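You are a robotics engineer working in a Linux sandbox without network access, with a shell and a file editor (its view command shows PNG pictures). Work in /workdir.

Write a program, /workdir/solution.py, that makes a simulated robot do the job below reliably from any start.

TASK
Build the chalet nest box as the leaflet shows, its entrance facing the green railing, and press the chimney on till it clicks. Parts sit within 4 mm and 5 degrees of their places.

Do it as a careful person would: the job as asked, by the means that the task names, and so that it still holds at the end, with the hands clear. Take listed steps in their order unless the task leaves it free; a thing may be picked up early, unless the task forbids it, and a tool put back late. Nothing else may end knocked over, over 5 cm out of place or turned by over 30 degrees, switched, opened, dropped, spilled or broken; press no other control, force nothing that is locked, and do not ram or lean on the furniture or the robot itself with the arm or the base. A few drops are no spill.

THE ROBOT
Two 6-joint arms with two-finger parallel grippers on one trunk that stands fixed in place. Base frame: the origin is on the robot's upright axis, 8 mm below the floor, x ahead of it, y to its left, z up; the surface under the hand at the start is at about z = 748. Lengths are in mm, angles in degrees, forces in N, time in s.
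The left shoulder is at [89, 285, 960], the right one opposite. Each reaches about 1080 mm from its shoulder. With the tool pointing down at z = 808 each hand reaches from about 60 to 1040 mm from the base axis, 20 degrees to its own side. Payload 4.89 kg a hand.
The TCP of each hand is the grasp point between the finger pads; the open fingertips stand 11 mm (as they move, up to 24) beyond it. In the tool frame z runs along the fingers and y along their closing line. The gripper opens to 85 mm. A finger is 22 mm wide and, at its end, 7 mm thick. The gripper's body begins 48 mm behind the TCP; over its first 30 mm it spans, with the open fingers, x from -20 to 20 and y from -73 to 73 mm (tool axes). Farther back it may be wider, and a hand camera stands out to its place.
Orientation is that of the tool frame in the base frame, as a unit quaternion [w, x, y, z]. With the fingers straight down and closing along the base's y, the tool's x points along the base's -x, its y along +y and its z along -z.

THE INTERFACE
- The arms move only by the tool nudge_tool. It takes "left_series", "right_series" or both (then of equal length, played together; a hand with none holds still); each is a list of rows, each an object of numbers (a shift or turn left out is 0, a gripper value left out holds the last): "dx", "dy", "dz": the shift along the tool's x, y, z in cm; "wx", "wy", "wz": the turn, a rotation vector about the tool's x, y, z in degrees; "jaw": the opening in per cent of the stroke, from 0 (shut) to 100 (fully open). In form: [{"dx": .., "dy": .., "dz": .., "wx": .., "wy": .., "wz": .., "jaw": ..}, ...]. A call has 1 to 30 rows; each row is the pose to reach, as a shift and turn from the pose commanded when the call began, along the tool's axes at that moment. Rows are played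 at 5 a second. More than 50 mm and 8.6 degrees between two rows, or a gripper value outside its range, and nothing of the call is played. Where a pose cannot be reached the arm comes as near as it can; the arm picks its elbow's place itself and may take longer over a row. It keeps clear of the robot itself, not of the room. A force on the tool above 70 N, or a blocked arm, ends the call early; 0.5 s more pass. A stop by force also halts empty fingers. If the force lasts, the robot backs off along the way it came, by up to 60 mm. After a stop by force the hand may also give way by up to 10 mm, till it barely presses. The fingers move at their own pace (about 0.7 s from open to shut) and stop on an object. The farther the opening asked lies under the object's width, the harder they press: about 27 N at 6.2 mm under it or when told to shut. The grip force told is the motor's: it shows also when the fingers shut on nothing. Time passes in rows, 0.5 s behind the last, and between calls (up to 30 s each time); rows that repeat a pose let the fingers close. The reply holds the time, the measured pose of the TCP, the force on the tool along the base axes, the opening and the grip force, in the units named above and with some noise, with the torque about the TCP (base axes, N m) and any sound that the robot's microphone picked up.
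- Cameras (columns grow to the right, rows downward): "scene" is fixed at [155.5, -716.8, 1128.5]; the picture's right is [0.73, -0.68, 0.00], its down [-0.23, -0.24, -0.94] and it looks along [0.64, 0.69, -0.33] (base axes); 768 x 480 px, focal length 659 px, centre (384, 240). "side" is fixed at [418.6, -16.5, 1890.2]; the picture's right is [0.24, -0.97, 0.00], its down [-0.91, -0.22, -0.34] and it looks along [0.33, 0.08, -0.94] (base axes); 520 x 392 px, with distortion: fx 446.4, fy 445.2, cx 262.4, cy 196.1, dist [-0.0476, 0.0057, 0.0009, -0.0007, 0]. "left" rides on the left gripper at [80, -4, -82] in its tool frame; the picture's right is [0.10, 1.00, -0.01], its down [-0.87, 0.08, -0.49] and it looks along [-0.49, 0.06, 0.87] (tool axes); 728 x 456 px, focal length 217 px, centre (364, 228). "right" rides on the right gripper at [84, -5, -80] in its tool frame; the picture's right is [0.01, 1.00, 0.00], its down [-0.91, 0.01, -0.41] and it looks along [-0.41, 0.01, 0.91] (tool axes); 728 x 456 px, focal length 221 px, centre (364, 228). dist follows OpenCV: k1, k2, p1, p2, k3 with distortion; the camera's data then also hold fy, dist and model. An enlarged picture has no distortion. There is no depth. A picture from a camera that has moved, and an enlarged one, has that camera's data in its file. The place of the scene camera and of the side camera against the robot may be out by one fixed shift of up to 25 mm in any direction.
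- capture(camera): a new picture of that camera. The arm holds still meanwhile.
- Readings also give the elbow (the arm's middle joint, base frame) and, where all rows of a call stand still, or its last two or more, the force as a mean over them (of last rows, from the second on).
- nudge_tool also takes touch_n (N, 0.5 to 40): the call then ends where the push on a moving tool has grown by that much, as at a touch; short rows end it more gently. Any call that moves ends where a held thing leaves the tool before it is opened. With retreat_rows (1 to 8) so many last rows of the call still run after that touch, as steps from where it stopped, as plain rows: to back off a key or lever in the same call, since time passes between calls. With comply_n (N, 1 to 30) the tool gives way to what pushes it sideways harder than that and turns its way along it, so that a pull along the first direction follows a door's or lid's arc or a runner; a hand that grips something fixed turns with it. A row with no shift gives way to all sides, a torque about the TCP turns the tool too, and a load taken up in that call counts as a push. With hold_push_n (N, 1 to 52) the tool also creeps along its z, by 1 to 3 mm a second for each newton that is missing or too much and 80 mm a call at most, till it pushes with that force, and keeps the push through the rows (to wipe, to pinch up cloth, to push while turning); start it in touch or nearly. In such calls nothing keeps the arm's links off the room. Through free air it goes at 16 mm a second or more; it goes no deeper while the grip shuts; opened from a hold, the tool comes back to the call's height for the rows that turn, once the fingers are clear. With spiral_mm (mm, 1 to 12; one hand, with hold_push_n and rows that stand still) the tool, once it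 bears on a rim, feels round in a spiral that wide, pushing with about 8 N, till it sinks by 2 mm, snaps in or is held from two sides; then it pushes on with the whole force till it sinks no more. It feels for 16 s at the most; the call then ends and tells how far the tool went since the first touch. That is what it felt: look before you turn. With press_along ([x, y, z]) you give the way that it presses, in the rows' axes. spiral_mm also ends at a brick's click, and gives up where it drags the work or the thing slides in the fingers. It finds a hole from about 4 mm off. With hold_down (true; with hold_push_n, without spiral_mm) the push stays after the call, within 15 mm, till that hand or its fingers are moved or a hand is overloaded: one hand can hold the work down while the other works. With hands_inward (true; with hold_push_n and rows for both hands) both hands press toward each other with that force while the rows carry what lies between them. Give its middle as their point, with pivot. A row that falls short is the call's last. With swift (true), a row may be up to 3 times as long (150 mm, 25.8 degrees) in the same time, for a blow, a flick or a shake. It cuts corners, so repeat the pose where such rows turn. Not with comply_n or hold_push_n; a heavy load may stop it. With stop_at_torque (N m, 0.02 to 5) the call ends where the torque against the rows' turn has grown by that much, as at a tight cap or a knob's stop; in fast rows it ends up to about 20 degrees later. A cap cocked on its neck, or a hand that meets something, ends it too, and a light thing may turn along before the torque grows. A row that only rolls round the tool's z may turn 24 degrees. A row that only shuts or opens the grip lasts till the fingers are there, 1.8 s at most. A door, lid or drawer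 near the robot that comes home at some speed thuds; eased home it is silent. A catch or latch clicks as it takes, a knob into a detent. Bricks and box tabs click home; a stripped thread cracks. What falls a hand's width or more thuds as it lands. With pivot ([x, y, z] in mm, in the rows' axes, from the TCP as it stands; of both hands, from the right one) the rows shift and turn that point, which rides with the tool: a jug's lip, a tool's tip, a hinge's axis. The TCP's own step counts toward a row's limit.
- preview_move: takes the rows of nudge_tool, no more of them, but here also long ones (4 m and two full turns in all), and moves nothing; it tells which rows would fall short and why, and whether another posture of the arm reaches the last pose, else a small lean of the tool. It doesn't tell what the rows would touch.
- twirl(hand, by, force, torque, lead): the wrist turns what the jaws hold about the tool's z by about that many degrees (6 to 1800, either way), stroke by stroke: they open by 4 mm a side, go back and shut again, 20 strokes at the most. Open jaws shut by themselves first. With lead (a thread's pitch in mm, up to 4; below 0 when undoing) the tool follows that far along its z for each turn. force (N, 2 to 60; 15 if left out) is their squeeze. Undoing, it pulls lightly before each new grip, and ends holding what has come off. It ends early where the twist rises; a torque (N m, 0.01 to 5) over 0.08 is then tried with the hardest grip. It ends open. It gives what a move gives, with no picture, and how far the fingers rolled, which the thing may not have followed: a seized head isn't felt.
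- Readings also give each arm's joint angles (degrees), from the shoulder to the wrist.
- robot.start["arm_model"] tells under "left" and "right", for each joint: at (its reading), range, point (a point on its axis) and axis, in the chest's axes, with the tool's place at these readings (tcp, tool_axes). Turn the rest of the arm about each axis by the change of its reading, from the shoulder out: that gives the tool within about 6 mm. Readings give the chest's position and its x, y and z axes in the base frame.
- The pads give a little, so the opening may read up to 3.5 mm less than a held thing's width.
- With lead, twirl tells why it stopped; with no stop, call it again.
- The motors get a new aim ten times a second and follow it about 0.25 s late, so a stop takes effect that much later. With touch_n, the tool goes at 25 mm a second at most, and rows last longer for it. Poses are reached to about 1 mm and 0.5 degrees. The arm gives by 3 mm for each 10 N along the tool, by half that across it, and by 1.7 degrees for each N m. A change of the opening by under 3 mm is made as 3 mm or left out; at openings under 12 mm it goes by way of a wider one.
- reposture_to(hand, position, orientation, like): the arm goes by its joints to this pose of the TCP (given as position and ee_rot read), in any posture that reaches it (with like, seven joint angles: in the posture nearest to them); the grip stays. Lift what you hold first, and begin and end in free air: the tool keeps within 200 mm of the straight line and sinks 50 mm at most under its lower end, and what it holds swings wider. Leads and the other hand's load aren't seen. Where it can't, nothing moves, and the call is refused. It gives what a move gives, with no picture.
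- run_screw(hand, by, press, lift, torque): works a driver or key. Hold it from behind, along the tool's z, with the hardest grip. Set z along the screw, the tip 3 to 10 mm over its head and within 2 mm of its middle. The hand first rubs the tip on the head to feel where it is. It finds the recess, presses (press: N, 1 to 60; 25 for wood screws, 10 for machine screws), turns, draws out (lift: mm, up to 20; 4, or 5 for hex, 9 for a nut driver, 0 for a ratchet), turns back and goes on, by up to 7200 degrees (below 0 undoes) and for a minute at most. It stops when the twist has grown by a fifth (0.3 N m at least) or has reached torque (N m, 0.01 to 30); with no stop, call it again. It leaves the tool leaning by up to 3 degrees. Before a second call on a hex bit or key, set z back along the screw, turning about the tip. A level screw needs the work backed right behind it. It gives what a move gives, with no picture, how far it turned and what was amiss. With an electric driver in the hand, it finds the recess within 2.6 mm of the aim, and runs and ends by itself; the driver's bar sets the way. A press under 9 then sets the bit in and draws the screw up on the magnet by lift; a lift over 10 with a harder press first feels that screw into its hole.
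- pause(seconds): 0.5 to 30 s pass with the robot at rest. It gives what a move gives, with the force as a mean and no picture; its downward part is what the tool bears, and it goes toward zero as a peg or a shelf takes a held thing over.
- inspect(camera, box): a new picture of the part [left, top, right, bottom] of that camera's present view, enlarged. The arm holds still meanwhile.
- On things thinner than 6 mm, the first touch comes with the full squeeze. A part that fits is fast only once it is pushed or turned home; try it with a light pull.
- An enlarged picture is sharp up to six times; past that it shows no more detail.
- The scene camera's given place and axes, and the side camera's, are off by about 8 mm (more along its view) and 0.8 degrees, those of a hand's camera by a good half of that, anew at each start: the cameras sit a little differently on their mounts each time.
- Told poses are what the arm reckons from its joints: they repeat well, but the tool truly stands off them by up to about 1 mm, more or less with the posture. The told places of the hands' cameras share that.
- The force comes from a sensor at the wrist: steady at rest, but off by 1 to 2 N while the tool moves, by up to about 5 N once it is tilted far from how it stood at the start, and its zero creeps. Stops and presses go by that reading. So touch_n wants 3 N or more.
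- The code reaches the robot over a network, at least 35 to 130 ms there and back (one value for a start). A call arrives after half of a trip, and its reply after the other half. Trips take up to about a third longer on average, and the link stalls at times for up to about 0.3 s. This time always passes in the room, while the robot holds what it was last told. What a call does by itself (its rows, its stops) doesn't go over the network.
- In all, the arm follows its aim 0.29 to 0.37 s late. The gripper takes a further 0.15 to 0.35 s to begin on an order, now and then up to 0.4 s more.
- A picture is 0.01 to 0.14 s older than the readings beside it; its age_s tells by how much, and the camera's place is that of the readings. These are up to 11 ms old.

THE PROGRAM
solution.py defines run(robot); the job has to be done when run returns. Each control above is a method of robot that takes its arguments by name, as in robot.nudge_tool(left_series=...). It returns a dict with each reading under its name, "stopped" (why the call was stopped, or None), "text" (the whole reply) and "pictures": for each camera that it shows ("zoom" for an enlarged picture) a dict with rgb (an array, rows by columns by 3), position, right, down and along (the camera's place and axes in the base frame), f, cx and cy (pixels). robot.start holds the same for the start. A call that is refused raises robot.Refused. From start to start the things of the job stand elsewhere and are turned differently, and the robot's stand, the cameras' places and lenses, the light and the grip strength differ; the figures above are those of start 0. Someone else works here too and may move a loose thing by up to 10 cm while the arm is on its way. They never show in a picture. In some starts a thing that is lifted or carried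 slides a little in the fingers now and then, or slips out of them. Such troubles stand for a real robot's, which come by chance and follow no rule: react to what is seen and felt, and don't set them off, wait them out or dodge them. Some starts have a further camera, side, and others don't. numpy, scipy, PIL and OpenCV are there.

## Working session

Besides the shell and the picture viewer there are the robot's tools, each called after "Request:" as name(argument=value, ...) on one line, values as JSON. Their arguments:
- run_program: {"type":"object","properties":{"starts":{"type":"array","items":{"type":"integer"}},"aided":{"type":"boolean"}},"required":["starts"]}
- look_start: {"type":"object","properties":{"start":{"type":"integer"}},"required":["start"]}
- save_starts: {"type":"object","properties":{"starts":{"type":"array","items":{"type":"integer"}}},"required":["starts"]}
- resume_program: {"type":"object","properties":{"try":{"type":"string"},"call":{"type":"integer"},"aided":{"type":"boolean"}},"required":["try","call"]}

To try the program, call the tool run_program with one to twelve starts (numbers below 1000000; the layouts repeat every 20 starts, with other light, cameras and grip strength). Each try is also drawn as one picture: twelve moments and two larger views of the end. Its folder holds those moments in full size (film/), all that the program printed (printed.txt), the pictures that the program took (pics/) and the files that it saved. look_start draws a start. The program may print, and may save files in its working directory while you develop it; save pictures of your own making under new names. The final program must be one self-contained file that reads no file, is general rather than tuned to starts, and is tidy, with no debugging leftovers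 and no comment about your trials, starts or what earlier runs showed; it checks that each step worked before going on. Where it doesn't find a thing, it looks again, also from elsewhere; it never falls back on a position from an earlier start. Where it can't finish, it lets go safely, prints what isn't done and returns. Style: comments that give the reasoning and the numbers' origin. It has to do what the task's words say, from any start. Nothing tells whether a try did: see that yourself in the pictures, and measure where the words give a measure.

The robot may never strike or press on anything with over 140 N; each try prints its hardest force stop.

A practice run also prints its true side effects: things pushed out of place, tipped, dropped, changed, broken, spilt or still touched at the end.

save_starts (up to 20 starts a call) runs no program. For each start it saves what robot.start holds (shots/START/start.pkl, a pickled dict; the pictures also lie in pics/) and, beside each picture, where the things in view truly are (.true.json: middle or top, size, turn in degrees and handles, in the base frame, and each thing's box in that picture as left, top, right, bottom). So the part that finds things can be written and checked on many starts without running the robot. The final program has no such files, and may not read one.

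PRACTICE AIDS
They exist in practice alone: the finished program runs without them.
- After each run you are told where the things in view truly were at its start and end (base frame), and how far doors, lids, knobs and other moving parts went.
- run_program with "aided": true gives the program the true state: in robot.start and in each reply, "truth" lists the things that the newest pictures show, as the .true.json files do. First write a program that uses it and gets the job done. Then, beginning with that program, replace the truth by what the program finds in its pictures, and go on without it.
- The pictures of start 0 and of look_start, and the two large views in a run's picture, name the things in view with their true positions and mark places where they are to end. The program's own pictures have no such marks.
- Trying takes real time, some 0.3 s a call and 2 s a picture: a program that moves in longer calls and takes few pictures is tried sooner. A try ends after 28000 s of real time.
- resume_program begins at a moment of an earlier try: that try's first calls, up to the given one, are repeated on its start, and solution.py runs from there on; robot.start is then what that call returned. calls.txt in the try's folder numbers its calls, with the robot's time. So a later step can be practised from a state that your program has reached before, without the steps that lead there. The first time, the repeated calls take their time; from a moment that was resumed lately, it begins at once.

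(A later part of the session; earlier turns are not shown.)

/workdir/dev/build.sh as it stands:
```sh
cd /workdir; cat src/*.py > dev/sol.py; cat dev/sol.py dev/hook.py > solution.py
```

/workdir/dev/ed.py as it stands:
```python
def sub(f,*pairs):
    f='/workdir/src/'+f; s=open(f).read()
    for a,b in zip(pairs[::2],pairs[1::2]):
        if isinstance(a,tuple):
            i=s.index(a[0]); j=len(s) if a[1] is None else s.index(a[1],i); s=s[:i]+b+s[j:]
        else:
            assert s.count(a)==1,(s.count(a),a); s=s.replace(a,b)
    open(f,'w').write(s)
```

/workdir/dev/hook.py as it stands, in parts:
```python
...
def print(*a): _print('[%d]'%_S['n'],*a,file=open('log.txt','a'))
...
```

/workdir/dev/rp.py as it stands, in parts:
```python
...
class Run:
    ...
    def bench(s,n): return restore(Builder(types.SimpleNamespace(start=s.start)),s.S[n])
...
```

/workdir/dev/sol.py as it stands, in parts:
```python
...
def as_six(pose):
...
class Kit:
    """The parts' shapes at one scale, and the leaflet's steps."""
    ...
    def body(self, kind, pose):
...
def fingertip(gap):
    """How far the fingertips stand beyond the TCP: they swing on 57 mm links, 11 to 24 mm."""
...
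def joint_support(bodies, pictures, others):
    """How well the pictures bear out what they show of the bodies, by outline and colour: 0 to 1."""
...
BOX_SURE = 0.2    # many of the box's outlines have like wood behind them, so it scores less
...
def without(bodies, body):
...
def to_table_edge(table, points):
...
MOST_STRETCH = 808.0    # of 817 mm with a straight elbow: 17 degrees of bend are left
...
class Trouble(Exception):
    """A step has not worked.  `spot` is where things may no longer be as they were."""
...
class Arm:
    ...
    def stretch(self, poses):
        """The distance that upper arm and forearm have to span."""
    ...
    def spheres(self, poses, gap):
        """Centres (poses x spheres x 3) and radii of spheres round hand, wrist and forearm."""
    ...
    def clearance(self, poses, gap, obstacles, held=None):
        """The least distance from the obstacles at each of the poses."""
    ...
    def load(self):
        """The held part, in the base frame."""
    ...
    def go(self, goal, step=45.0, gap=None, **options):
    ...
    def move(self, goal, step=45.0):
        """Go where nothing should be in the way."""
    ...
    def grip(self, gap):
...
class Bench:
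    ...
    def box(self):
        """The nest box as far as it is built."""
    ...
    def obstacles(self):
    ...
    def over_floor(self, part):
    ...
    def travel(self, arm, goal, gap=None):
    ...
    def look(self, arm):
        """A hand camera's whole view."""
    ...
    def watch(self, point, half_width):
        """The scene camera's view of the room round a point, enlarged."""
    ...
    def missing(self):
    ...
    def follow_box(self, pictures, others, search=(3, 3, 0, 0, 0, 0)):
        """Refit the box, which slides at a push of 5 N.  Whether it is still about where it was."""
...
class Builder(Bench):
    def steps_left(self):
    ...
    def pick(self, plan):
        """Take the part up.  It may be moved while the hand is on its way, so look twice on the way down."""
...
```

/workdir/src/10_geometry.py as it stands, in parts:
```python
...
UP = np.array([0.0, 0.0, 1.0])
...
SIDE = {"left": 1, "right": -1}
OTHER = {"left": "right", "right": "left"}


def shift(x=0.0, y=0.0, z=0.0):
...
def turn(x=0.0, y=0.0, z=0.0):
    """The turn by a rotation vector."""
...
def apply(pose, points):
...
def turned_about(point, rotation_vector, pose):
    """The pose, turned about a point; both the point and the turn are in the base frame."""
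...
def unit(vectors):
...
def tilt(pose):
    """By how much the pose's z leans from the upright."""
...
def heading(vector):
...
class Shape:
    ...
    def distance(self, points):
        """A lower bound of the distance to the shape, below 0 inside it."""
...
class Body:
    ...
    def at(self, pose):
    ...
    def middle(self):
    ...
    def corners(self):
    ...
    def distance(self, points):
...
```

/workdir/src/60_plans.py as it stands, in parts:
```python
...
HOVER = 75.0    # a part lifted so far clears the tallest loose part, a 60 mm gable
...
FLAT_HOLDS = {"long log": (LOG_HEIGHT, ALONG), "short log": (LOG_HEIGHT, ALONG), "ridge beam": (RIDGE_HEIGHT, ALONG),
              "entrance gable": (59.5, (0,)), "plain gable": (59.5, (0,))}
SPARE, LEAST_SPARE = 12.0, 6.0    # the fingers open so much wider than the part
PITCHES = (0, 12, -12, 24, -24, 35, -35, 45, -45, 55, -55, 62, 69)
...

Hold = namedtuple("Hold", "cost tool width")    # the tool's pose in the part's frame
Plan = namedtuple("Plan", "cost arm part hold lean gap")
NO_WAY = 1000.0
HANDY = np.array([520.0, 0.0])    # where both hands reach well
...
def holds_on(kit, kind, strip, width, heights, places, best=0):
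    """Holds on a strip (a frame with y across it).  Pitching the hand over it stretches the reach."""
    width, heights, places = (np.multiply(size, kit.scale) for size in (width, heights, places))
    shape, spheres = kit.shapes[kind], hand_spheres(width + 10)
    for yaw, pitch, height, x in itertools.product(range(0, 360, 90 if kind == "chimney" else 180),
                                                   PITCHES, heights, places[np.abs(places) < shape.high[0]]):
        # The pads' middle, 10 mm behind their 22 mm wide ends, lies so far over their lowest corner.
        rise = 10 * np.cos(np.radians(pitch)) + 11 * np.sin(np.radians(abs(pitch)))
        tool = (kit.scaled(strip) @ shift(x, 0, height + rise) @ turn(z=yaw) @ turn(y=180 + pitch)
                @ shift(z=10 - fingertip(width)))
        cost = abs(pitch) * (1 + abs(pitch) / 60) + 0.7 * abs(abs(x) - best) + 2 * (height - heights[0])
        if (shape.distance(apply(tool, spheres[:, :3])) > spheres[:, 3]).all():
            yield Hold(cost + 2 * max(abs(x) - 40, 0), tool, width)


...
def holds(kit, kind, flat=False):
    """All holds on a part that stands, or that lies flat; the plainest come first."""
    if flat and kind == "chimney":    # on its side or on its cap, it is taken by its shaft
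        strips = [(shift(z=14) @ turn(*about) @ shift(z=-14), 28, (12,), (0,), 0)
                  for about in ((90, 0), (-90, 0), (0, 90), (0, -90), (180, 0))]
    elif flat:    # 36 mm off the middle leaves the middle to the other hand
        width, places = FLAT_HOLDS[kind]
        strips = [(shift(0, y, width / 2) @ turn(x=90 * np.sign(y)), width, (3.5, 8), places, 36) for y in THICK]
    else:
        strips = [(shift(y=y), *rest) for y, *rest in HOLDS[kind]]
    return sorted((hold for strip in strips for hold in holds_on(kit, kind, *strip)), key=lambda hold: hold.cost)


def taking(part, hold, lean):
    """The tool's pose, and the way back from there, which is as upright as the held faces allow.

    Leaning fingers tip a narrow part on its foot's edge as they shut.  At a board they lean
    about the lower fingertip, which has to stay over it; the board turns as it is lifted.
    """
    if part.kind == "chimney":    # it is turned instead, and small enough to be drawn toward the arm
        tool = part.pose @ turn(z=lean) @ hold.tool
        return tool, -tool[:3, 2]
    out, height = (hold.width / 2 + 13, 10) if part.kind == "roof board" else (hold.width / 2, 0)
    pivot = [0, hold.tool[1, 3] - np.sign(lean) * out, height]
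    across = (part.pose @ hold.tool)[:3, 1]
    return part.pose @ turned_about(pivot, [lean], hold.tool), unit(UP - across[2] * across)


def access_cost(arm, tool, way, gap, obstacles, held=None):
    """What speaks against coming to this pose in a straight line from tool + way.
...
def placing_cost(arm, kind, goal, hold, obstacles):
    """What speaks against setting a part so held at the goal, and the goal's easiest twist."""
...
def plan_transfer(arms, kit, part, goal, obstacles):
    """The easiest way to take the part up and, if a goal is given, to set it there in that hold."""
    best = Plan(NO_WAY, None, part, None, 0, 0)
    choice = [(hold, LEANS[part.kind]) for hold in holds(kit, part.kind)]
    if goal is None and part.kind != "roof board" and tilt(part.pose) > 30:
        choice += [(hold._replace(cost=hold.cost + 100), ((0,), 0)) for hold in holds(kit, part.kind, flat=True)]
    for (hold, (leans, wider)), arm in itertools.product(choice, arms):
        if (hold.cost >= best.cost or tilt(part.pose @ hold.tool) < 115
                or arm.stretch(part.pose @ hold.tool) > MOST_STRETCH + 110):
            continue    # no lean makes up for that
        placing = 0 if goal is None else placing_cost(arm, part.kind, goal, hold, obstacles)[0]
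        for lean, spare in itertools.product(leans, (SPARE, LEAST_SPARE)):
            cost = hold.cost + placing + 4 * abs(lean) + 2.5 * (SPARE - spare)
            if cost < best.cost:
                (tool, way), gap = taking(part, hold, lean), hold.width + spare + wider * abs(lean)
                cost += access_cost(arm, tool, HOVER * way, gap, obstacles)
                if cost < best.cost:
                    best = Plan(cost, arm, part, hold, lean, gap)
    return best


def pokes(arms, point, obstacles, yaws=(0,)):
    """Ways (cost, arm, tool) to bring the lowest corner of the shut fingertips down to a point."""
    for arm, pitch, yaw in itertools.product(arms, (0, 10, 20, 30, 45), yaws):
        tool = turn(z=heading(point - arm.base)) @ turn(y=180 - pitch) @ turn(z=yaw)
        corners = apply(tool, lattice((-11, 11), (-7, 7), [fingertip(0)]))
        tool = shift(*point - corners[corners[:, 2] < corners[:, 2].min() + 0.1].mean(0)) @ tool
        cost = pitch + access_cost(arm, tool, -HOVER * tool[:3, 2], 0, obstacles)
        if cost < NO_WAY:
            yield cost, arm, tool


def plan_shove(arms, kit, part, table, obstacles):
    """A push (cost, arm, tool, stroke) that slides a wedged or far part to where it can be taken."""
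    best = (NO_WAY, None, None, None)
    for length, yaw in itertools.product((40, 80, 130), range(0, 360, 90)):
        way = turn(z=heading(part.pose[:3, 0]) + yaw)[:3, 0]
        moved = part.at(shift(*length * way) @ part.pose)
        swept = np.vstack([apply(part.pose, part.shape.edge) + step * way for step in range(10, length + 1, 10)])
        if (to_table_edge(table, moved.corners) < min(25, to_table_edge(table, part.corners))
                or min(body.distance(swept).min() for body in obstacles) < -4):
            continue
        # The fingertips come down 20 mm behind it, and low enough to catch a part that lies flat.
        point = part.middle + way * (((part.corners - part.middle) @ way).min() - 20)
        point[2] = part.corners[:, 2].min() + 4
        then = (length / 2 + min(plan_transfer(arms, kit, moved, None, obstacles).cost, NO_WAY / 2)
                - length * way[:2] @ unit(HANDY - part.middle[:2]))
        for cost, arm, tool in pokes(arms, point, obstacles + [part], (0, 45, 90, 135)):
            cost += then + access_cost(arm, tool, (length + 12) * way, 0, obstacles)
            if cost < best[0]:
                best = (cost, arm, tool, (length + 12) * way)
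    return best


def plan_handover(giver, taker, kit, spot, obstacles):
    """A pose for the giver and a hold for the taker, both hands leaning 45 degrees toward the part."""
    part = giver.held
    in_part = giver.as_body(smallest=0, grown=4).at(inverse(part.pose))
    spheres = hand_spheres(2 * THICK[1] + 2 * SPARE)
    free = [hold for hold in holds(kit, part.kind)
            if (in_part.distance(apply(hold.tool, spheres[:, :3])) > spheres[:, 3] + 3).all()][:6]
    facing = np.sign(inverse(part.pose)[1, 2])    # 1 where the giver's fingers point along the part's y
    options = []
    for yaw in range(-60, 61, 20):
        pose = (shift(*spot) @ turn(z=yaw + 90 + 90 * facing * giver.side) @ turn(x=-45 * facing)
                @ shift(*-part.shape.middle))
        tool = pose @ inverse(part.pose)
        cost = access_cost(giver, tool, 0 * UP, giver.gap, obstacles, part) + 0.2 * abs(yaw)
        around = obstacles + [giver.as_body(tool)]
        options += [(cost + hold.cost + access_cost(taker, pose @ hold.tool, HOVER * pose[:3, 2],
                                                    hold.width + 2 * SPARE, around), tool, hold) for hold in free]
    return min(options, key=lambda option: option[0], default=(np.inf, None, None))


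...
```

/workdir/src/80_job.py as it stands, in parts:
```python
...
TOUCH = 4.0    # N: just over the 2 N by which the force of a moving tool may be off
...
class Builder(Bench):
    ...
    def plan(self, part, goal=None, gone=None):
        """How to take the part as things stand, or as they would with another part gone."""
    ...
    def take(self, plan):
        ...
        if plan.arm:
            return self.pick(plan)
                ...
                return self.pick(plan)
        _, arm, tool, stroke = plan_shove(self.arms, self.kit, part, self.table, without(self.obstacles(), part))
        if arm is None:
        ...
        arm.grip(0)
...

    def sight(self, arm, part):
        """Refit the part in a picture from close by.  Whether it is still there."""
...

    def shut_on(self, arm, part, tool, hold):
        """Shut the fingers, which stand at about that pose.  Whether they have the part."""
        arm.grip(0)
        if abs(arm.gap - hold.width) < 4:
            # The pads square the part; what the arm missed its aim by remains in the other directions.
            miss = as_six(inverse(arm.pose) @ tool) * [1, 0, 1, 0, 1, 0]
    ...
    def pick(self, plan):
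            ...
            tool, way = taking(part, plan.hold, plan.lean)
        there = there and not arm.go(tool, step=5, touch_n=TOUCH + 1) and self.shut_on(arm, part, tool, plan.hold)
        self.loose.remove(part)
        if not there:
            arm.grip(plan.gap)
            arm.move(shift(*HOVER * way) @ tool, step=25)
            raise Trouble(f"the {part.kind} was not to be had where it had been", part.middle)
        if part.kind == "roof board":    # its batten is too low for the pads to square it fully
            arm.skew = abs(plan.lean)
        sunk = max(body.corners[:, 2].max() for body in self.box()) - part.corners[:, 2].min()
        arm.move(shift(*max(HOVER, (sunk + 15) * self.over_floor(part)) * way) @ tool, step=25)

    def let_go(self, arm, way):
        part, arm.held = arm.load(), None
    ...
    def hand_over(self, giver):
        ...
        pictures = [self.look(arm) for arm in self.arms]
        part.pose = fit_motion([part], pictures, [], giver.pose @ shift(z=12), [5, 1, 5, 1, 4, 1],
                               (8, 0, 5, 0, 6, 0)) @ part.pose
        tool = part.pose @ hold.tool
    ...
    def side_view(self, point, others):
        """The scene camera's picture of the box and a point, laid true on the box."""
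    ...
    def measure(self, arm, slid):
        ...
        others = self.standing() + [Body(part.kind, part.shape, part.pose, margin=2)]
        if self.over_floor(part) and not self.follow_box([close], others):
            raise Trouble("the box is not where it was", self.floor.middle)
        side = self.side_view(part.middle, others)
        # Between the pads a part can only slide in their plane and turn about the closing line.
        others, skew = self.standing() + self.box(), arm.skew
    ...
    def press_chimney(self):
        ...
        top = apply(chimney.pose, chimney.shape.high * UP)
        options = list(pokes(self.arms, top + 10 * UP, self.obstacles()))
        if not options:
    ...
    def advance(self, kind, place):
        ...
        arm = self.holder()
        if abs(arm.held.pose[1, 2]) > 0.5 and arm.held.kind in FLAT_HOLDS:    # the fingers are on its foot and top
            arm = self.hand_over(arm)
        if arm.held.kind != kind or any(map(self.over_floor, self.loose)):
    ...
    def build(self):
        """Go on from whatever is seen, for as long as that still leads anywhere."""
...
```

```bash
cd /workdir && cat > /tmp/e.py <<'E'
import sys; sys.path.insert(0,'dev')
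from ed import sub
sub('10_geometry.py','OTHER = {"left": "right", "right": "left"}\n','')
sub('60_plans.py',
'''SPARE, LEAST_SPARE = 12.0''','''EDGE_DEPTH = 9.0    # so far a slanting finger gets under the edge of a board that lies on its batten
SPARE, LEAST_SPARE = 12.0''',
'''
Hold = namedtuple''','''EDGE_LEANS = ((0, 12, -12, 24, -24, 32, -32, 40, -40), 0.4)

Hold = namedtuple''',
'''        if (shape.distance(apply(tool, spheres[:, :3])) > spheres[:, 3]).all():
''','''        if kind == "roof board":    # pitched toward the camera, it would hide the box
            cost += 0.5 * max(-pitch - 12, 0)
        if (shape.distance(apply(tool, spheres[:, :3])) > spheres[:, 3]).all():
''',
'''    elif flat:    # 36 mm''','''    elif flat and kind == "roof board":    # upside down or on end, it is taken by an edge, beside the batten
        strips = [(turn(z=yaw) @ shift(0, half - EDGE_DEPTH, 4) @ turn(x=-90), 8, (0,), (0,) + places, 0)
                  for yaws, half, places in (((0, 180), 58, (45, -45)), ((90, 270), 100, (32, -32))) for yaw in yaws]
    elif flat:    # 36 mm''',
'''def taking(part, hold, lean):''','''def on_foot_and_top(tool):
    """Whether the fingers close along the part's upright, with the tool so in the part's frame."""
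    return abs(tool[2, 1]) > 0.5


def taking(part, hold, lean):''',
'''    out, height = (hold.width''','''    if part.kind == "roof board" and on_foot_and_top(hold.tool):    # the lower finger levers the edge up
        pivot = [0, np.sign(lean) * hold.width / 2, fingertip(hold.width) - EDGE_DEPTH]
        tool = part.pose @ hold.tool @ turned_about(pivot, [-lean], shift(y=-lean * EDGE_LEANS[1] / 2))
        return tool, -tool[:3, 2]
    out, height = (hold.width''',
('''    if goal is None and part.kind != "roof board"''','''def pokes'''),
'''    if goal is None and tilt(part.pose) > 30:
        leans = EDGE_LEANS if part.kind == "roof board" else ((0,), 0)
        choice += [(hold._replace(cost=hold.cost + 100), leans) for hold in holds(kit, part.kind, flat=True)]
    for (hold, (leans, wider)), arm in itertools.product(choice, arms):
        if hold.cost >= best.cost or arm.stretch(part.pose @ hold.tool) > MOST_STRETCH + 5 * max(leans):
            continue    # no lean makes up for that
        placing = 0 if goal is None else placing_cost(arm, part.kind, goal, hold, obstacles)[0]
        for lean, spare in itertools.product(leans, (SPARE, LEAST_SPARE)):
            cost = hold.cost + placing + 4 * abs(lean) + 2.5 * (SPARE - spare)
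            if cost < best.cost:
                (tool, way), gap = taking(part, hold, lean), hold.width + spare + wider * abs(lean)
                cost += access_cost(arm, tool, HOVER * way, gap, obstacles) if tilt(tool) > 112 else np.inf
                # Fingers that open wide must not straddle anything else.
                if cost < best.cost and all(arm.clearance(tool[None], less, obstacles) > 0
                                            for less in np.arange(gap - 15, hold.width, -15)):
                    best = Plan(cost, arm, part, hold, lean, gap)
    return best


''',
('def plan_shove','def plan_handover'),
'''def plan_shove(arms, kit, part, table, obstacles):
    """A stroke of the shut fingers that slides a wedged or far part to where it can be taken."""
    best = Shove(NO_WAY, None, None, None, False)
    outline, plumb = apply(part.pose, part.shape.edge), part.middle + np.outer(np.arange(120), UP)
    for length, yaw in itertools.product((40, 80, 130), range(0, 360, 90)):
        way = turn(z=heading(part.pose[:3, 0]) + yaw)[:3, 0]
        moved = part.at(shift(*length * way) @ part.pose)
        swept = np.vstack([outline + step * way for step in range(10, length + 1, 10)])
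        if (to_table_edge(table, moved.corners) < min(25, to_table_edge(table, part.corners))
                or any(body.distance(swept).min() < min(body.distance(outline).min(), 0) - 4 for body in obstacles)):
            continue
        then = (length / 2 + min(plan_transfer(arms, kit, moved, None, obstacles).cost, NO_WAY / 2)
                - length * way[:2] @ unit(HANDY - part.middle[:2]))
        # The fingertips come down 20 mm behind it, and low enough to catch a part that lies flat.
        behind = part.middle + way * (((part.corners - part.middle) @ way).min() - 20)
        behind[2] = part.corners[:, 2].min() + 4
        shoves = [Shove(*poke, (length + 12) * way, False) for poke in pokes(arms, behind, obstacles + [part])]
        # Where there is no room for that, they press on it and drag it.
        shoves = shoves or [Shove(cost + 100, arm, tool, length * way, True) for cost, arm, tool
                            in pokes(arms, plumb[np.argmax(part.distance(plumb) > 0)], obstacles)]
        for shove in shoves:
            cost = shove.cost + then + access_cost(shove.arm, shove.tool, shove.stroke, 0, obstacles)
            if cost < best.cost:
                best = shove._replace(cost=cost)
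    return best


''',
'def pokes(arms, point, obstacles, yaws=(0,)):','def pokes(arms, point, obstacles, yaws=(0, 45, 90, 135)):',
'NO_WAY = 1000.0','Shove = namedtuple("Shove", "cost arm tool stroke drags")\nNO_WAY = 1000.0',
('''    facing = np.sign(inverse''','''        tool = pose @ inverse(part.pose)'''),
'''    along_fingers = turn(z=90 - heading(inverse(part.pose)[:3, 2])) @ shift(*-part.shape.middle)
    options = []
    for yaw in range(-60, 61, 20):
        pose = shift(*spot) @ turn(z=yaw + 90 + 90 * giver.side) @ turn(x=-45) @ along_fingers
''')
sub('80_job.py',
('''        _, arm, tool, stroke = plan_shove''','''    def sight('''),
'''        self.shove(part)

    def shove(self, part):
        _, arm, tool, stroke, drags = plan_shove(self.arms, self.kit, part, self.table, without(self.obstacles(), part))
        if arm is None:
            raise Trouble(f"no hand can get at the {part.kind}", part.middle)
        self.travel(arm, tool @ shift(z=-HOVER))
        arm.grip(0)
        touched = arm.go(tool @ shift(z=4 * drags), step=5, touch_n=TOUCH + 1)
        if drags and touched:
            arm.go(shift(*stroke) @ arm.aim, step=4, hold_push_n=2 * TOUCH, press_along=(-tool[2, :3]).tolist())
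            arm.aim = arm.pose
        elif not touched:
            arm.go(shift(*stroke) @ tool, step=5, touch_n=TOUCH + 1)
            arm.move(shift(*-8 * unit(stroke)) @ arm.aim)
        arm.move(arm.aim @ shift(z=-HOVER))
        self.loose.remove(part)
        raise Trouble(f"the {part.kind} had to be pushed free", part.middle + stroke / 2)

''',
'''            arm.skew = abs(plan.lean)
        sunk = max(body.corners[:, 2].max() for body in self.box()) - part.corners[:, 2].min()
        arm.move(shift(*max(HOVER, (sunk + 15) * self.over_floor(part)) * way) @ tool, step=25)
''','''            arm.skew = min(abs(plan.lean), 12)
        # One that lay in the box, or that swings down as it is lifted, needs a higher lift.
        rim = max(body.corners[:, 2].max() for body in self.box()) if self.over_floor(part) else self.table[2, 3]
        lift = max(HOVER, (rim + 15 - arm.load().corners[:, 2].min()) / way[2])
        arm.move(shift(*lift * way) @ tool, step=25)
''',
'''[5, 1, 5, 1, 4, 1],
                               (8, 0, 5, 0, 6, 0)) @ part.pose''','''[5, 1, 5, 1 + giver.skew, 4, 1],
                               (8, 0, 5, giver.skew, 6, 0)) @ part.pose''',
'''        if self.over_floor(part) and not self.follow_box([close], others):
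            raise Trouble("the box is not where it was", self.floor.middle)
        side = self.side_view(part.middle, others)
''','''        followed = self.over_floor(part) and self.follow_box([close], others)    # a board may hide it
        side = self.side_view(part.middle, others)
        if self.over_floor(part) and not followed and joint_support(self.box(), [side], others) < BOX_SURE:
            raise Trouble("the box is not where it was", self.floor.middle)
''',
'''pokes(self.arms, top + 10 * UP, self.obstacles())''','''pokes(self.arms, top + 10 * UP, self.obstacles(), yaws=(0,))''',
'''        if abs(arm.held.pose[1, 2]) > 0.5 and arm.held.kind in FLAT_HOLDS:    # the fingers are on its foot and top
''','''        if on_foot_and_top(inverse(arm.held.pose)):
''')
E
python /tmp/e.py && sh dev/build.sh && grep -n "OTHER" dev/*.py | head -3; cat > /tmp/a.py <<'E'
import sys,time; sys.path.insert(0,'dev')
from rp import *
for s in (.92,1.09): print([on_foot_and_top(h.tool) for h in holds(Kit(s),'chimney',True)].count(True),len(holds(Kit(s),'roof board',True)))
for r,n,k in (('021_15',612,'roof board'),('021_18',436,'ridge beam'),('021_24',584,'roof board'),('021_31',288,'short log')):
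    R=Run(r); n=min(x for x in R.S if x>=n); B=R.bench(n); p=max((p for p in B.loose if p.kind==k),key=lambda p:tilt(p.pose)); t=time.time(); P=B.plan(p)
    print(r,n,p.middle,P.cost,P.arm and (P.arm.hand,P.hold.tool[:3,2:].T,P.lean,P.gap,taking(p,P.hold,P.lean)[0][:3,2],taking(p,P.hold,P.lean)[1]),'%.1fs'%(time.time()-t))
    if not P.arm: S=plan_shove(B.arms,B.kit,p,B.table,without(B.obstacles(),p)); print('  ',S.cost,S.stroke,S.drags,S.arm and S.tool[:3,2:].T,'%.1fs'%(time.time()-t))
E
python /tmp/a.py | tr -d '\n' | sed 's/021_/\n021_/g; s/  */ /g; s/array//g'
```

```text
0 2960 288
021_15 612 [760.1 192.7 799.3] 23.009627361529343 ('left', ([[-0., 0., -1.], [ 0., -6., 34.]]), -4, np.float64(27.970779290992265), ([-0.2, -0.9, -0.4]), ([0.2, 0.9, 0.3])) 0.0s
021_18 437 [549.5 142.7 856.7] 195.81022949608683 ('left', ([[-0.4, 0. , -0.9], [89.5, -0. , 36.4]]), 0, np.float64(25.972411254446456), ([-0.6, -0.3, -0.8]), ([-0. , 0.2, 1. ])) 3.1s
021_24 584 [383.2 15.1 746.7] 298.1828399308409 ('right', ([[ 1. , 0. , -0. ], [-117.5, 0. , 4.1]]), -32, np.float64(27.02021252596819), ([-0.1, 0.8, -0.5]), ([ 0.1, -0.8, 0.5])) 1.1s
021_31 288 [922.5 -54.6 764.9] 1000.0 None 1.5s 489.29013350870054 [-39.5 -6.3 0. ] True [[ 0.3 0.1 -0.9] [924.6 -53.8 804.9]] 12.1s
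```

```bash
cd /workdir && cat > /tmp/e.py <<'E'
import sys; sys.path.insert(0,'dev')
from ed import sub
sub('80_job.py',
('''        # One that lay in the box, or''','''    def let_go'''),
'''        arm.move(shift(*HOVER * way) @ tool, step=25)
        # One that lay in the box, or that has swung down as it was lifted, has to go higher.
        rim = max(body.corners[:, 2].max() for body in self.box()) if self.over_floor(arm.load()) else self.table[2, 3]
        short = rim + 15 - arm.load().corners[:, 2].min()
        if short > 0:
            arm.move(shift(z=short) @ arm.aim, step=25)

''')
E
python /tmp/e.py; cat > exp/one.py <<'E'
def go(B):
    n=len(B.built); B.survey=lambda:None; adv=B.advance; k=[0]
    def advance(*a):
        k[0]+=1
        if len(B.built)>n or k[0]>5: raise SystemExit
        adv(*a)
    B.advance=advance
    try: B.build()
    except SystemExit: pass
E
python dev/resume.py 021_24 584 exp/one.py
```

```text
(no output)
```

Request:
resume_program(try="021_start24", call=584, aided=true)

```text
start 24: the program ran to its end; ended at 1037 s after 41 calls; force stops 0; side effects: none; picture: runs/027_start24/film.png
truly, at the start (base frame, mm): nest box floor middle [594.0, 20.0, 763.0], turned 170.0 degrees; long log middle [721.0, -211.0, 756.0], turned -83.0 degrees; long log middle [845.0, 201.0, 756.0], turned 85.0 degrees; short log middle [768.0, -84.0, 756.0], turned -25.0 degrees; short log middle [623.0, 177.0, 756.0], turned -16.0 degrees; long log middle [637.0, 251.0, 756.0], turned -13.0 degrees; long log middle [697.0, 291.0, 756.0], turned -16.0 degrees; short log middle [596.0, -159.0, 756.0], turned -2.0 degrees; short log middle [800.0, -436.0, 756.0], turned -27.0 degrees; long log middle [663.0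, 374.0, 756.0], turned -18.0 degrees; long log middle [809.0, 431.0, 756.0], turned -1.0 degrees; entrance gable middle [773.0, -194.0, 767.0], turned -94.0 degrees; plain gable middle [479.0, -268.0, 767.0], turned -27.0 degrees; ridge beam middle [809.0, 261.0, 759.0], turned -101.0 degrees; roof board middle [558.0, 488.0, 747.0], turned -83.0 degrees; roof board middle [582.0, -430.0, 747.0], turned -54.0 degrees
truly, at the end (base frame, mm): nest box floor middle [594.0, 20.0, 763.0], turned 170.0 degrees; long log middle [648.0, -5.0, 865.0], turned -100.0 degrees; long log middle [536.0, 15.0, 783.0], turned 80.0 degrees; short log middle [604.0, 74.0, 804.0], turned -11.0 degrees; short log middle [579.0, -64.0, 804.0], turned -10.0 degrees; long log middle [536.0, 16.0, 824.0], turned -100.0 degrees; long log middle [536.0, 15.0, 865.0], turned 80.0 degrees; short log middle [580.0, -63.0, 845.0], turned 170.0 degrees; short log middle [604.0, 74.0, 845.0], turned 170.0 degrees; long log middle [647.0, -5.0, 783.0], turned -100.0 degrees; long log middle [647.0, -5.0, 824.0], turned 80.0 degrees; entrance gable middle [604.0, 74.0, 896.0], turned 170.0 degrees; plain gable middle [579.0, -64.0, 896.0], turned -10.0 degrees; ridge beam middle [592.0, 6.0, 936.0], turned 80.0 degrees; roof board middle [383.0, 15.0, 747.0], turned 4.0 degrees; roof board middle [658.0, -6.0, 899.0], turned -10.0 degrees
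```

```bash
cd /workdir && cut -c1-220 runs/027_start24/log.txt | head -12; ls runs/027_start24/pics | head -5; python dev/rp.py 027_24 587 589
```

```text
[602] stock: missing [] new [('roof board', array([658.,  -7., 899.]), array([-0. ,  0.6,  0.8]), '0.85')] gone []
[602] PICK roof board [657.6  -6.6 898.8] right cost 52 pitch -12 lean 0 gap 26 [-2.9 -6.2 36. ]
[605]   sight True 0.91
[607]   sight True 0.90
[611]   picked d [ 0.7 -0.1 -0.4  0.   0.1  0.1] gap 14.4 sup 0.90
[614]   meas floor [ 0.8 -0.3  0.1  0.1] held [-0.1 -0.2  0.2 -0.   0.2  0. ] sup 0.84 box 0.51
[617]   meas floor [ 0.2 -0.6  0.2  0.1] held [ 0.1 -0.2  0.2 -0.   0.   0. ] sup 0.84 box 0.75
[620]   down [-0.1  0.1 -0.6  0.   0.  -0.2] aim [0. 0. 0.] F [ 2.8 -1.   5. ] [ True  True]
[625]   confirm 0.88 [ 0.2 -1.3 -0.1  0.2 -0.2 -0.1] box 0.80 
632_zoom.json
632_zoom.png
635_zoom.json
635_zoom.png
637_zoom.json
```

View /workdir/v/a.jpg

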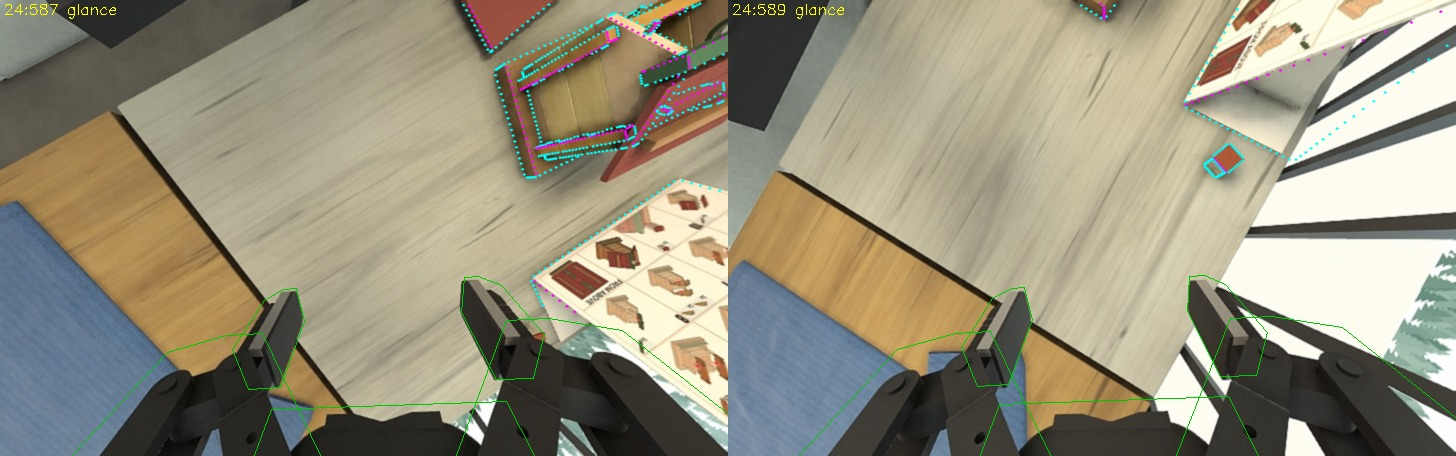

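```bash
cd /workdir && sed -i 's/^    n=len(B.built); B.survey/    while B.steps_left()[0][0] in B.missing(): B.built.append(B.kit.body(*B.steps_left()[0]))\n&/' exp/one.py && python dev/resume.py 021_24 584 exp/one.py
```

```text
(no output)
```

Request:
resume_program(try="021_start24", call=584, aided=true)

```text
start 24: the program ran to its end; ended at 1165 s after 94 calls; force stops 0; side effects: none; picture: runs/028_start24/film.png
truly, at the start (base frame, mm): nest box floor middle [594.0, 20.0, 763.0], turned 170.0 degrees; long log middle [721.0, -211.0, 756.0], turned -83.0 degrees; long log middle [845.0, 201.0, 756.0], turned 85.0 degrees; short log middle [768.0, -84.0, 756.0], turned -25.0 degrees; short log middle [623.0, 177.0, 756.0], turned -16.0 degrees; long log middle [637.0, 251.0, 756.0], turned -13.0 degrees; long log middle [697.0, 291.0, 756.0], turned -16.0 degrees; short log middle [596.0, -159.0, 756.0], turned -2.0 degrees; short log middle [800.0, -436.0, 756.0], turned -27.0 degrees; long log middle [663.0, 374.0, 756.0], turned -18.0 degrees; long log middle [809.0, 431.0, 756.0], turned -1.0 degrees; entrance gable middle [773.0, -194.0, 767.0], turned -94.0 degrees; plain gable middle [479.0, -268.0, 767.0], turned -27.0 degrees; ridge beam middle [809.0, 261.0, 759.0], turned -101.0 degrees; roof board middle [558.0, 488.0, 747.0], turned -83.0 degrees; roof board middle [582.0, -430.0, 747.0], turned -54.0 degrees
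truly, at the end (base frame, mm): nest box floor middle [594.0, 20.0, 763.0], turned 170.0 degrees; long log middle [647.0, -5.0, 865.0], turned -100.0 degrees; long log middle [536.0, 15.0, 783.0], turned 80.0 degrees; short log middle [604.0, 74.0, 804.0], turned -11.0 degrees; short log middle [579.0, -64.0, 804.0], turned -10.0 degrees; long log middle [536.0, 16.0, 824.0], turned -100.0 degrees; long log middle [536.0, 15.0, 865.0], turned 80.0 degrees; short log middle [580.0, -63.0, 845.0], turned 170.0 degrees; short log middle [605.0, 74.0, 845.0], turned 170.0 degrees; long log middle [647.0, -5.0, 783.0], turned -100.0 degrees; long log middle [647.0, -5.0, 824.0], turned 80.0 degrees; entrance gable middle [605.0, 74.0, 896.0], turned 170.0 degrees; plain gable middle [579.0, -64.0, 896.0], turned -10.0 degrees; ridge beam middle [592.0, 6.0, 936.0], turned 80.0 degrees; roof board middle [383.0, 23.0, 747.0], turned 3.0 degrees; roof board middle [658.0, -6.0, 899.0], turned -10.0 degrees
```

```bash
cd /workdir && cut -c1-200 runs/028_start24/log.txt | head -30
```

```text
[584] PICK roof board [383.2  15.1 746.7] right cost 1298 pitch -0 lean -32 gap 27 [-117.5    0.     4.1]
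[587]   sight True 0.80
[589]   sight True 0.83
[593] the roof board was not to be had where it had been; going on from there
[603] stock: missing [] new [('roof board', array([383.,  16., 747.]), array([-0., -0., -1.]), '0.85')] gone []
[603] PICK roof board [383.   16.3 746.8] right cost 1298 pitch -0 lean -32 gap 27 [-117.5    0.     4.1]
[606]   sight True 0.82
[608]   sight True 0.82
[612] the roof board was not to be had where it had been; going on from there
[622] stock: missing [] new [('roof board', array([383.,  18., 747.]), array([-0., -0., -1.]), '0.84')] gone []
[622] PICK roof board [382.9  17.6 747. ] right cost 1290 pitch -0 lean -32 gap 27 [-117.5    0.     4.1]
[625]   sight True 0.82
[627]   sight True 0.83
[631] the roof board was not to be had where it had been; going on from there
[641] stock: missing [] new [('roof board', array([383.,  19., 747.]), array([-0., -0., -1.]), '0.80')] gone []
[641] PICK roof board [383.   18.9 746.7] right cost 1304 pitch -0 lean -40 gap 30 [-117.5    0.     4.1]
[644]   sight True 0.89
[646]   sight True 0.90
[650] the roof board was not to be had where it had been; going on from there
[660] stock: missing [] new [('roof board', array([383.,  21., 747.]), array([-0.,  0., -1.]), '0.79')] gone []
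[660] PICK roof board [382.7  21.2 746.9] right cost 1296 pitch -0 lean -32 gap 27 [-117.5    0.     4.1]
[663]   sight True 0.82
[665]   sight True 0.84
[669] the roof board was not to be had where it had been; going on from there
[678] stock: missing [] new [('roof board', array([383.,  23., 747.]), array([ 0., -0., -1.]), '0.84')] gone []
```

```bash
cd /workdir && sed -n '586,594p' runs/028_start24/calls.txt | cut -c1-200; cat > exp/edge.py <<'E'
def go(B):
    while B.steps_left()[0][0] in B.missing(): B.built.append(B.kit.body(*B.steps_left()[0]))
    part=next(p for p in B.loose if p.kind=='roof board'); p=B.plan(part); arm=p.arm
    def shut(arm,part,tool,hold):
        B.watch(tool[:3,3],100); B.look(arm); print('before',arm.gap,arm.force,as_six(inverse(tool)@arm.pose))
        arm.grip(0); print('shut',arm.gap,arm.force); B.watch(tool[:3,3],100); B.look(arm)
        for h in (10,25,50,120):
            arm.go(shift(z=h)@tool,step=8); print(h,arm.gap,arm.force,arm.moment)
        B.watch(arm.pose[:3,3],160); B.look(arm)
        raise SystemExit
    B.shut_on=shut
    try: B.pick(p)
    except SystemExit: pass
E
python dev/resume.py 021_24 584 exp/edge.py
```

```text
586 966.9 s nudge_tool
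587 967.0 s inspect
588 968.0 s nudge_tool
589 968.1 s inspect
590 970.5 s nudge_tool
591 972.1 s nudge_tool
592 973.5 s nudge_tool
593 974.9 s nudge_tool
594 977.8 s nudge_tool
```

Request:
resume_program(try="021_start24", call=584, aided=true)

```text
start 24: the program ran to its end; ended at 979 s after 17 calls; force stops 0; side effects: nb roof0 is still touched; picture: runs/029_start24/film.png
truly, at the start (base frame, mm): nest box floor middle [594.0, 20.0, 763.0], turned 170.0 degrees; long log middle [721.0, -211.0, 756.0], turned -83.0 degrees; long log middle [845.0, 201.0, 756.0], turned 85.0 degrees; short log middle [768.0, -84.0, 756.0], turned -25.0 degrees; short log middle [623.0, 177.0, 756.0], turned -16.0 degrees; long log middle [637.0, 251.0, 756.0], turned -13.0 degrees; long log middle [697.0, 291.0, 756.0], turned -16.0 degrees; short log middle [596.0, -159.0, 756.0], turned -2.0 degrees; short log middle [800.0, -436.0, 756.0], turned -27.0 degrees; long log middle [663.0, 374.0, 756.0], turned -18.0 degrees; long log middle [809.0, 431.0, 756.0], turned -1.0 degrees; entrance gable middle [773.0, -194.0, 767.0], turned -94.0 degrees; plain gable middle [479.0, -268.0, 767.0], turned -27.0 degrees; ridge beam middle [809.0, 261.0, 759.0], turned -101.0 degrees; roof board middle [558.0, 488.0, 747.0], turned -83.0 degrees; roof board middle [582.0, -430.0, 747.0], turned -54.0 degrees
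truly, at the end (base frame, mm): nest box floor middle [594.0, 20.0, 763.0], turned 170.0 degrees; long log middle [536.0, 15.0, 783.0], turned 80.0 degrees; short log middle [604.0, 74.0, 804.0], turned -11.0 degrees; short log middle [579.0, -64.0, 804.0], turned -10.0 degrees; long log middle [536.0, 16.0, 824.0], turned -100.0 degrees; long log middle [536.0, 15.0, 865.0], turned 80.0 degrees; short log middle [580.0, -63.0, 845.0], turned 170.0 degrees; short log middle [605.0, 74.0, 845.0], turned 170.0 degrees; entrance gable middle [605.0, 74.0, 896.0], turned 170.0 degrees; plain gable middle [579.0, -64.0, 896.0], turned -10.0 degrees; ridge beam middle [592.0, 6.0, 936.0], turned 80.0 degrees; roof board middle [384.0, 2.0, 818.0], turned 3.0 degrees; roof board middle [658.0, -6.0, 899.0], turned -10.0 degrees; chimney middle [948.0, -267.0, 755.0], turned 156.0 degrees
```

```bash
cd /workdir && cut -c1-200 runs/029_start24/log.txt | head -30; python dev/rp.py 029_24 591p 594p 600p 592p 595p 601p
```

```text
[584] PICK roof board [383.2  15.1 746.7] right cost 298 pitch -0 lean -32 gap 27 [-117.5    0.     4.1]
[587]   sight True 0.82
[589]   sight True 0.82
[592] before 26.4 [1.6 0.7 1.7] [-0.1 -0.3 -1.1 -0.   0.3 -0.2]
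[593] shut 13.5 [1.8 0.2 3. ]
[596] 10 12.9 [1.  1.  3.2] [ 20. 130. 100.]
[597] 25 11.7 [0.9 1.5 1.8] [ 90. 150. 180.]
[598] 50 10.5 [1.5 0.6 1.8] [ 20. 200. 200.]
[599] 120 8.1 [ 1.4  0.8 -0.3] [-330.  130.  130.]
```

View /workdir/v/a.jpg

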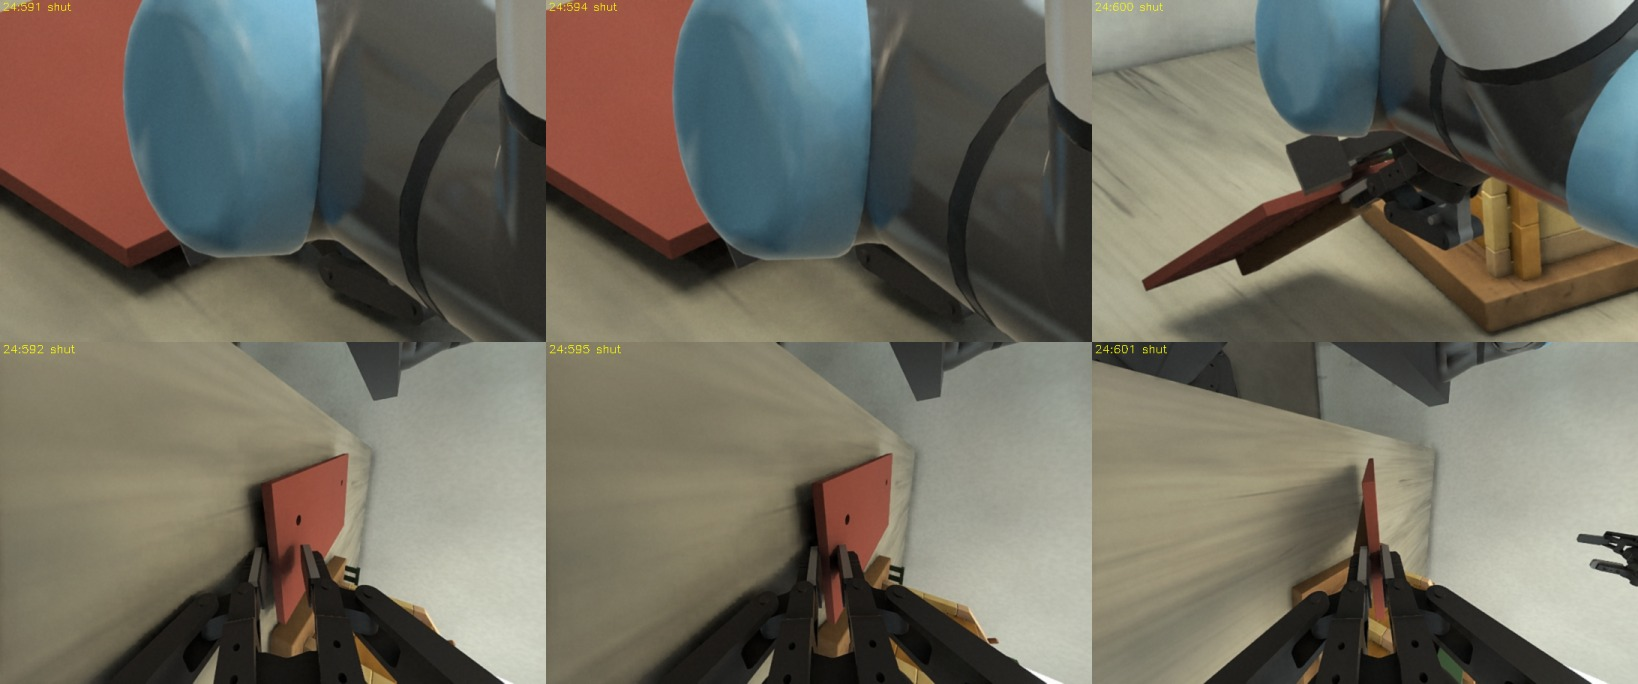

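```bash
cd /workdir && cat > /tmp/e.py <<'E'
import sys; sys.path.insert(0,'dev')
from ed import sub
sub('80_job.py',
'def shut_on(self, arm, part, tool, hold):','def shut_on(self, arm, part, tool, hold, lean=0):',
'''        if abs(arm.gap - hold.width) < 4:
''','''        if -4 < arm.gap - hold.width < 4 + abs(lean) / 6:    # leaning pads meet it at a slant, till it is lifted
''',
'''        there = there and not arm.go(tool, step=5, touch_n=TOUCH + 1) and self.shut_on(arm, part, tool, plan.hold)
''','''        there = (there and not arm.go(tool, step=5, touch_n=TOUCH + 1)
                 and self.shut_on(arm, part, tool, plan.hold, plan.lean))
''')
E
python /tmp/e.py; python dev/resume.py 021_24 584 exp/one.py
```

```text
(no output)
```

Request:
resume_program(try="021_start24", call=584, aided=true)

```text
start 24: the program ran to its end; ended at 1375 s after 238 calls; force stops 0; side effects: none; picture: runs/030_start24/film.png
truly, at the start (base frame, mm): nest box floor middle [594.0, 20.0, 763.0], turned 170.0 degrees; long log middle [721.0, -211.0, 756.0], turned -83.0 degrees; long log middle [845.0, 201.0, 756.0], turned 85.0 degrees; short log middle [768.0, -84.0, 756.0], turned -25.0 degrees; short log middle [623.0, 177.0, 756.0], turned -16.0 degrees; long log middle [637.0, 251.0, 756.0], turned -13.0 degrees; long log middle [697.0, 291.0, 756.0], turned -16.0 degrees; short log middle [596.0, -159.0, 756.0], turned -2.0 degrees; short log middle [800.0, -436.0, 756.0], turned -27.0 degrees; long log middle [663.0, 374.0, 756.0], turned -18.0 degrees; long log middle [809.0, 431.0, 756.0], turned -1.0 degrees; entrance gable middle [773.0, -194.0, 767.0], turned -94.0 degrees; plain gable middle [479.0, -268.0, 767.0], turned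 -27.0 degrees; ridge beam middle [809.0, 261.0, 759.0], turned -101.0 degrees; roof board middle [558.0, 488.0, 747.0], turned -83.0 degrees; roof board middle [582.0, -430.0, 747.0], turned -54.0 degrees
truly, at the end (base frame, mm): nest box floor middle [594.0, 20.0, 763.0], turned 170.0 degrees; long log middle [650.0, -5.0, 865.0], turned -100.0 degrees; long log middle [537.0, 15.0, 783.0], turned 80.0 degrees; short log middle [605.0, 74.0, 804.0], turned -10.0 degrees; short log middle [580.0, -64.0, 804.0], turned -10.0 degrees; long log middle [538.0, 15.0, 824.0], turned -100.0 degrees; long log middle [539.0, 15.0, 865.0], turned 80.0 degrees; short log middle [581.0, -64.0, 845.0], turned 170.0 degrees; short log middle [606.0, 74.0, 845.0], turned 170.0 degrees; long log middle [648.0, -5.0, 783.0], turned -100.0 degrees; long log middle [649.0, -5.0, 824.0], turned 80.0 degrees; entrance gable middle [607.0, 74.0, 896.0], turned 170.0 degrees; plain gable middle [582.0, -64.0, 896.0], turned -10.0 degrees; ridge beam middle [595.0, 5.0, 936.0], turned 80.0 degrees; roof board middle [384.0, 28.0, 747.0], turned 167.0 degrees; roof board middle [661.0, -7.0, 899.0], turned -10.0 degrees
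```

```bash
cd /workdir && cut -c1-180 $(ls -d runs/* | tail -1)/log.txt | head -30; python dev/resume.py 021_31 288 exp/one.py
```

```text
[584] PICK roof board [383.2  15.1 746.7] right cost 1298 pitch -0 lean -32 gap 27 [-117.5    0.     4.1]
[587]   sight True 0.79
[589]   sight True 0.82
[593]   picked d [ 0.4 -0.3  0.5  0.   0.  -0. ] gap 8.1 sup 0.82
[593] HAND_OVER
[608]   meas floor [ 1.1 -0.3  0.1  0.1] held [ 0.2 -0.2 -2.2  0.   0.6 -0. ] sup 0.38 box 0.46
[611]   meas floor [-0.4  0.4  0.1 -0.1] held [-0.1 -0.2  0.3  0.   0.  -0. ] sup 0.37 box 0.81
[614]   down [ 0.1  0.6  9.3  0.3  0.  -0.1] aim [ 0.  0. -0.] F [-2.8 -0.5  2. ] [ True  True]
[618]   meas floor [ 0.1 -1.1 -0.   0. ] held [-0.1  0.1 -1.   0.  -0.1 -0. ] sup 0.37 box 0.76
[621]   down [ 0.1  0.2  7.9  0.3 -0.1 -0. ] aim [-0.4 -0.8 -0. ] F [-4.4 -0.3  2.6] [ True  True]
[625]   meas floor [ 0.2 -1.5 -0.1 -0. ] held [-0.1 -0.1 -0.5  0.  -0.2 -0. ] sup 0.30 box 0.76
[628]   down [ 0.   0.2  8.2  0.3 -0.1 -0.2] aim [ 1.2 -0.4 -0. ] F [-5.2  0.4  3.6] [ True  True]
[632]   meas floor [-0.3 -0.6 -0.1  0.2] held [ 0.2 -0.  -0.4  0.   0.3 -0. ] sup 0.31 box 0.77
[635]   down [ 0.3  0.6  8.3  0.2 -0.1  0.2] aim [-1.6  0.4 -0. ] F [-5.   0.3  2.5] [ True  True]
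[639]   meas floor [-0.3  0.3 -0.  -0.2] held [0. 0. 0. 0. 0. 0.] sup 0.29 box 0.76
[642]   down [ 0.2  0.4  8.1  0.5  0.  -0.2] aim [-0.  -2.4 -0. ] F [-4.7 -0.2  4.3] [ True  True]
[646]   meas floor [ 0.4 -0.7  0.1  0.1] held [-0.2  0.   0.6  0.   0.4  0. ] sup 0.32 box 0.78
[649]   down [-0.2  0.4  8.9  0.2  0.2 -0.1] aim [-2.  -0.4 -0. ] F [-4.9 -0.4  2.3] [ True  True]
[653]   meas floor [-0.2  0.5  0.1 -0. ] held [ 0.5  0.   0.3  0.  -0.1 -0. ] sup 0.30 box 0.79
[656]   down [0.3 0.2 9.  0.1 0.1 0.4] aim [ 0.4  2.  -0. ] F [-5.5 -0.1  2.3] [ True False]
[660]   meas floor [-0.1 -0.2  0.   0.1] held [-0.2 -0.  -0.6  0.  -0.  -0. ] sup 0.31 box 0.83
[663]   down [-0.3  0.3  8.5  0.3  0.1 -0.1] aim [ 0.4  2.4 -0. ] F [-4.5 -0.3  2.7] [ True  True]
[667]   meas floor [ 0.2  0.3  0.  -0. ] held [ 0.  0.  0.  0. -0.  0.] sup 0.29 box 0.76
[670]   down [0.2 0.9 8.1 0.3 0.1 0.2] aim [ 1.6  1.6 -0. ] F [-5.1  0.6  3.8] [ True  True]
[674]   meas floor [-0.1 -0.3 -0.1  0.1] held [-0.  -0.1 -0.4  0.  -0.2  0. ] sup 0.32 box 0.78
[677]   down [-0.   0.7  8.4  0.2 -0.1  0.1] aim [-0.4  2.  -0.4] F [-4.8  0.9  4.8] [False  True]
[678] SET_ASIDE
[682]   meas floor [-0.  0. -0. -0.] held [ 0.  0.  0. -0. -0.  0.] sup 0.29 box 0.78
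[685] the roof board would not go in; going on from there
[695] stock: missing [] new [] gone []
```

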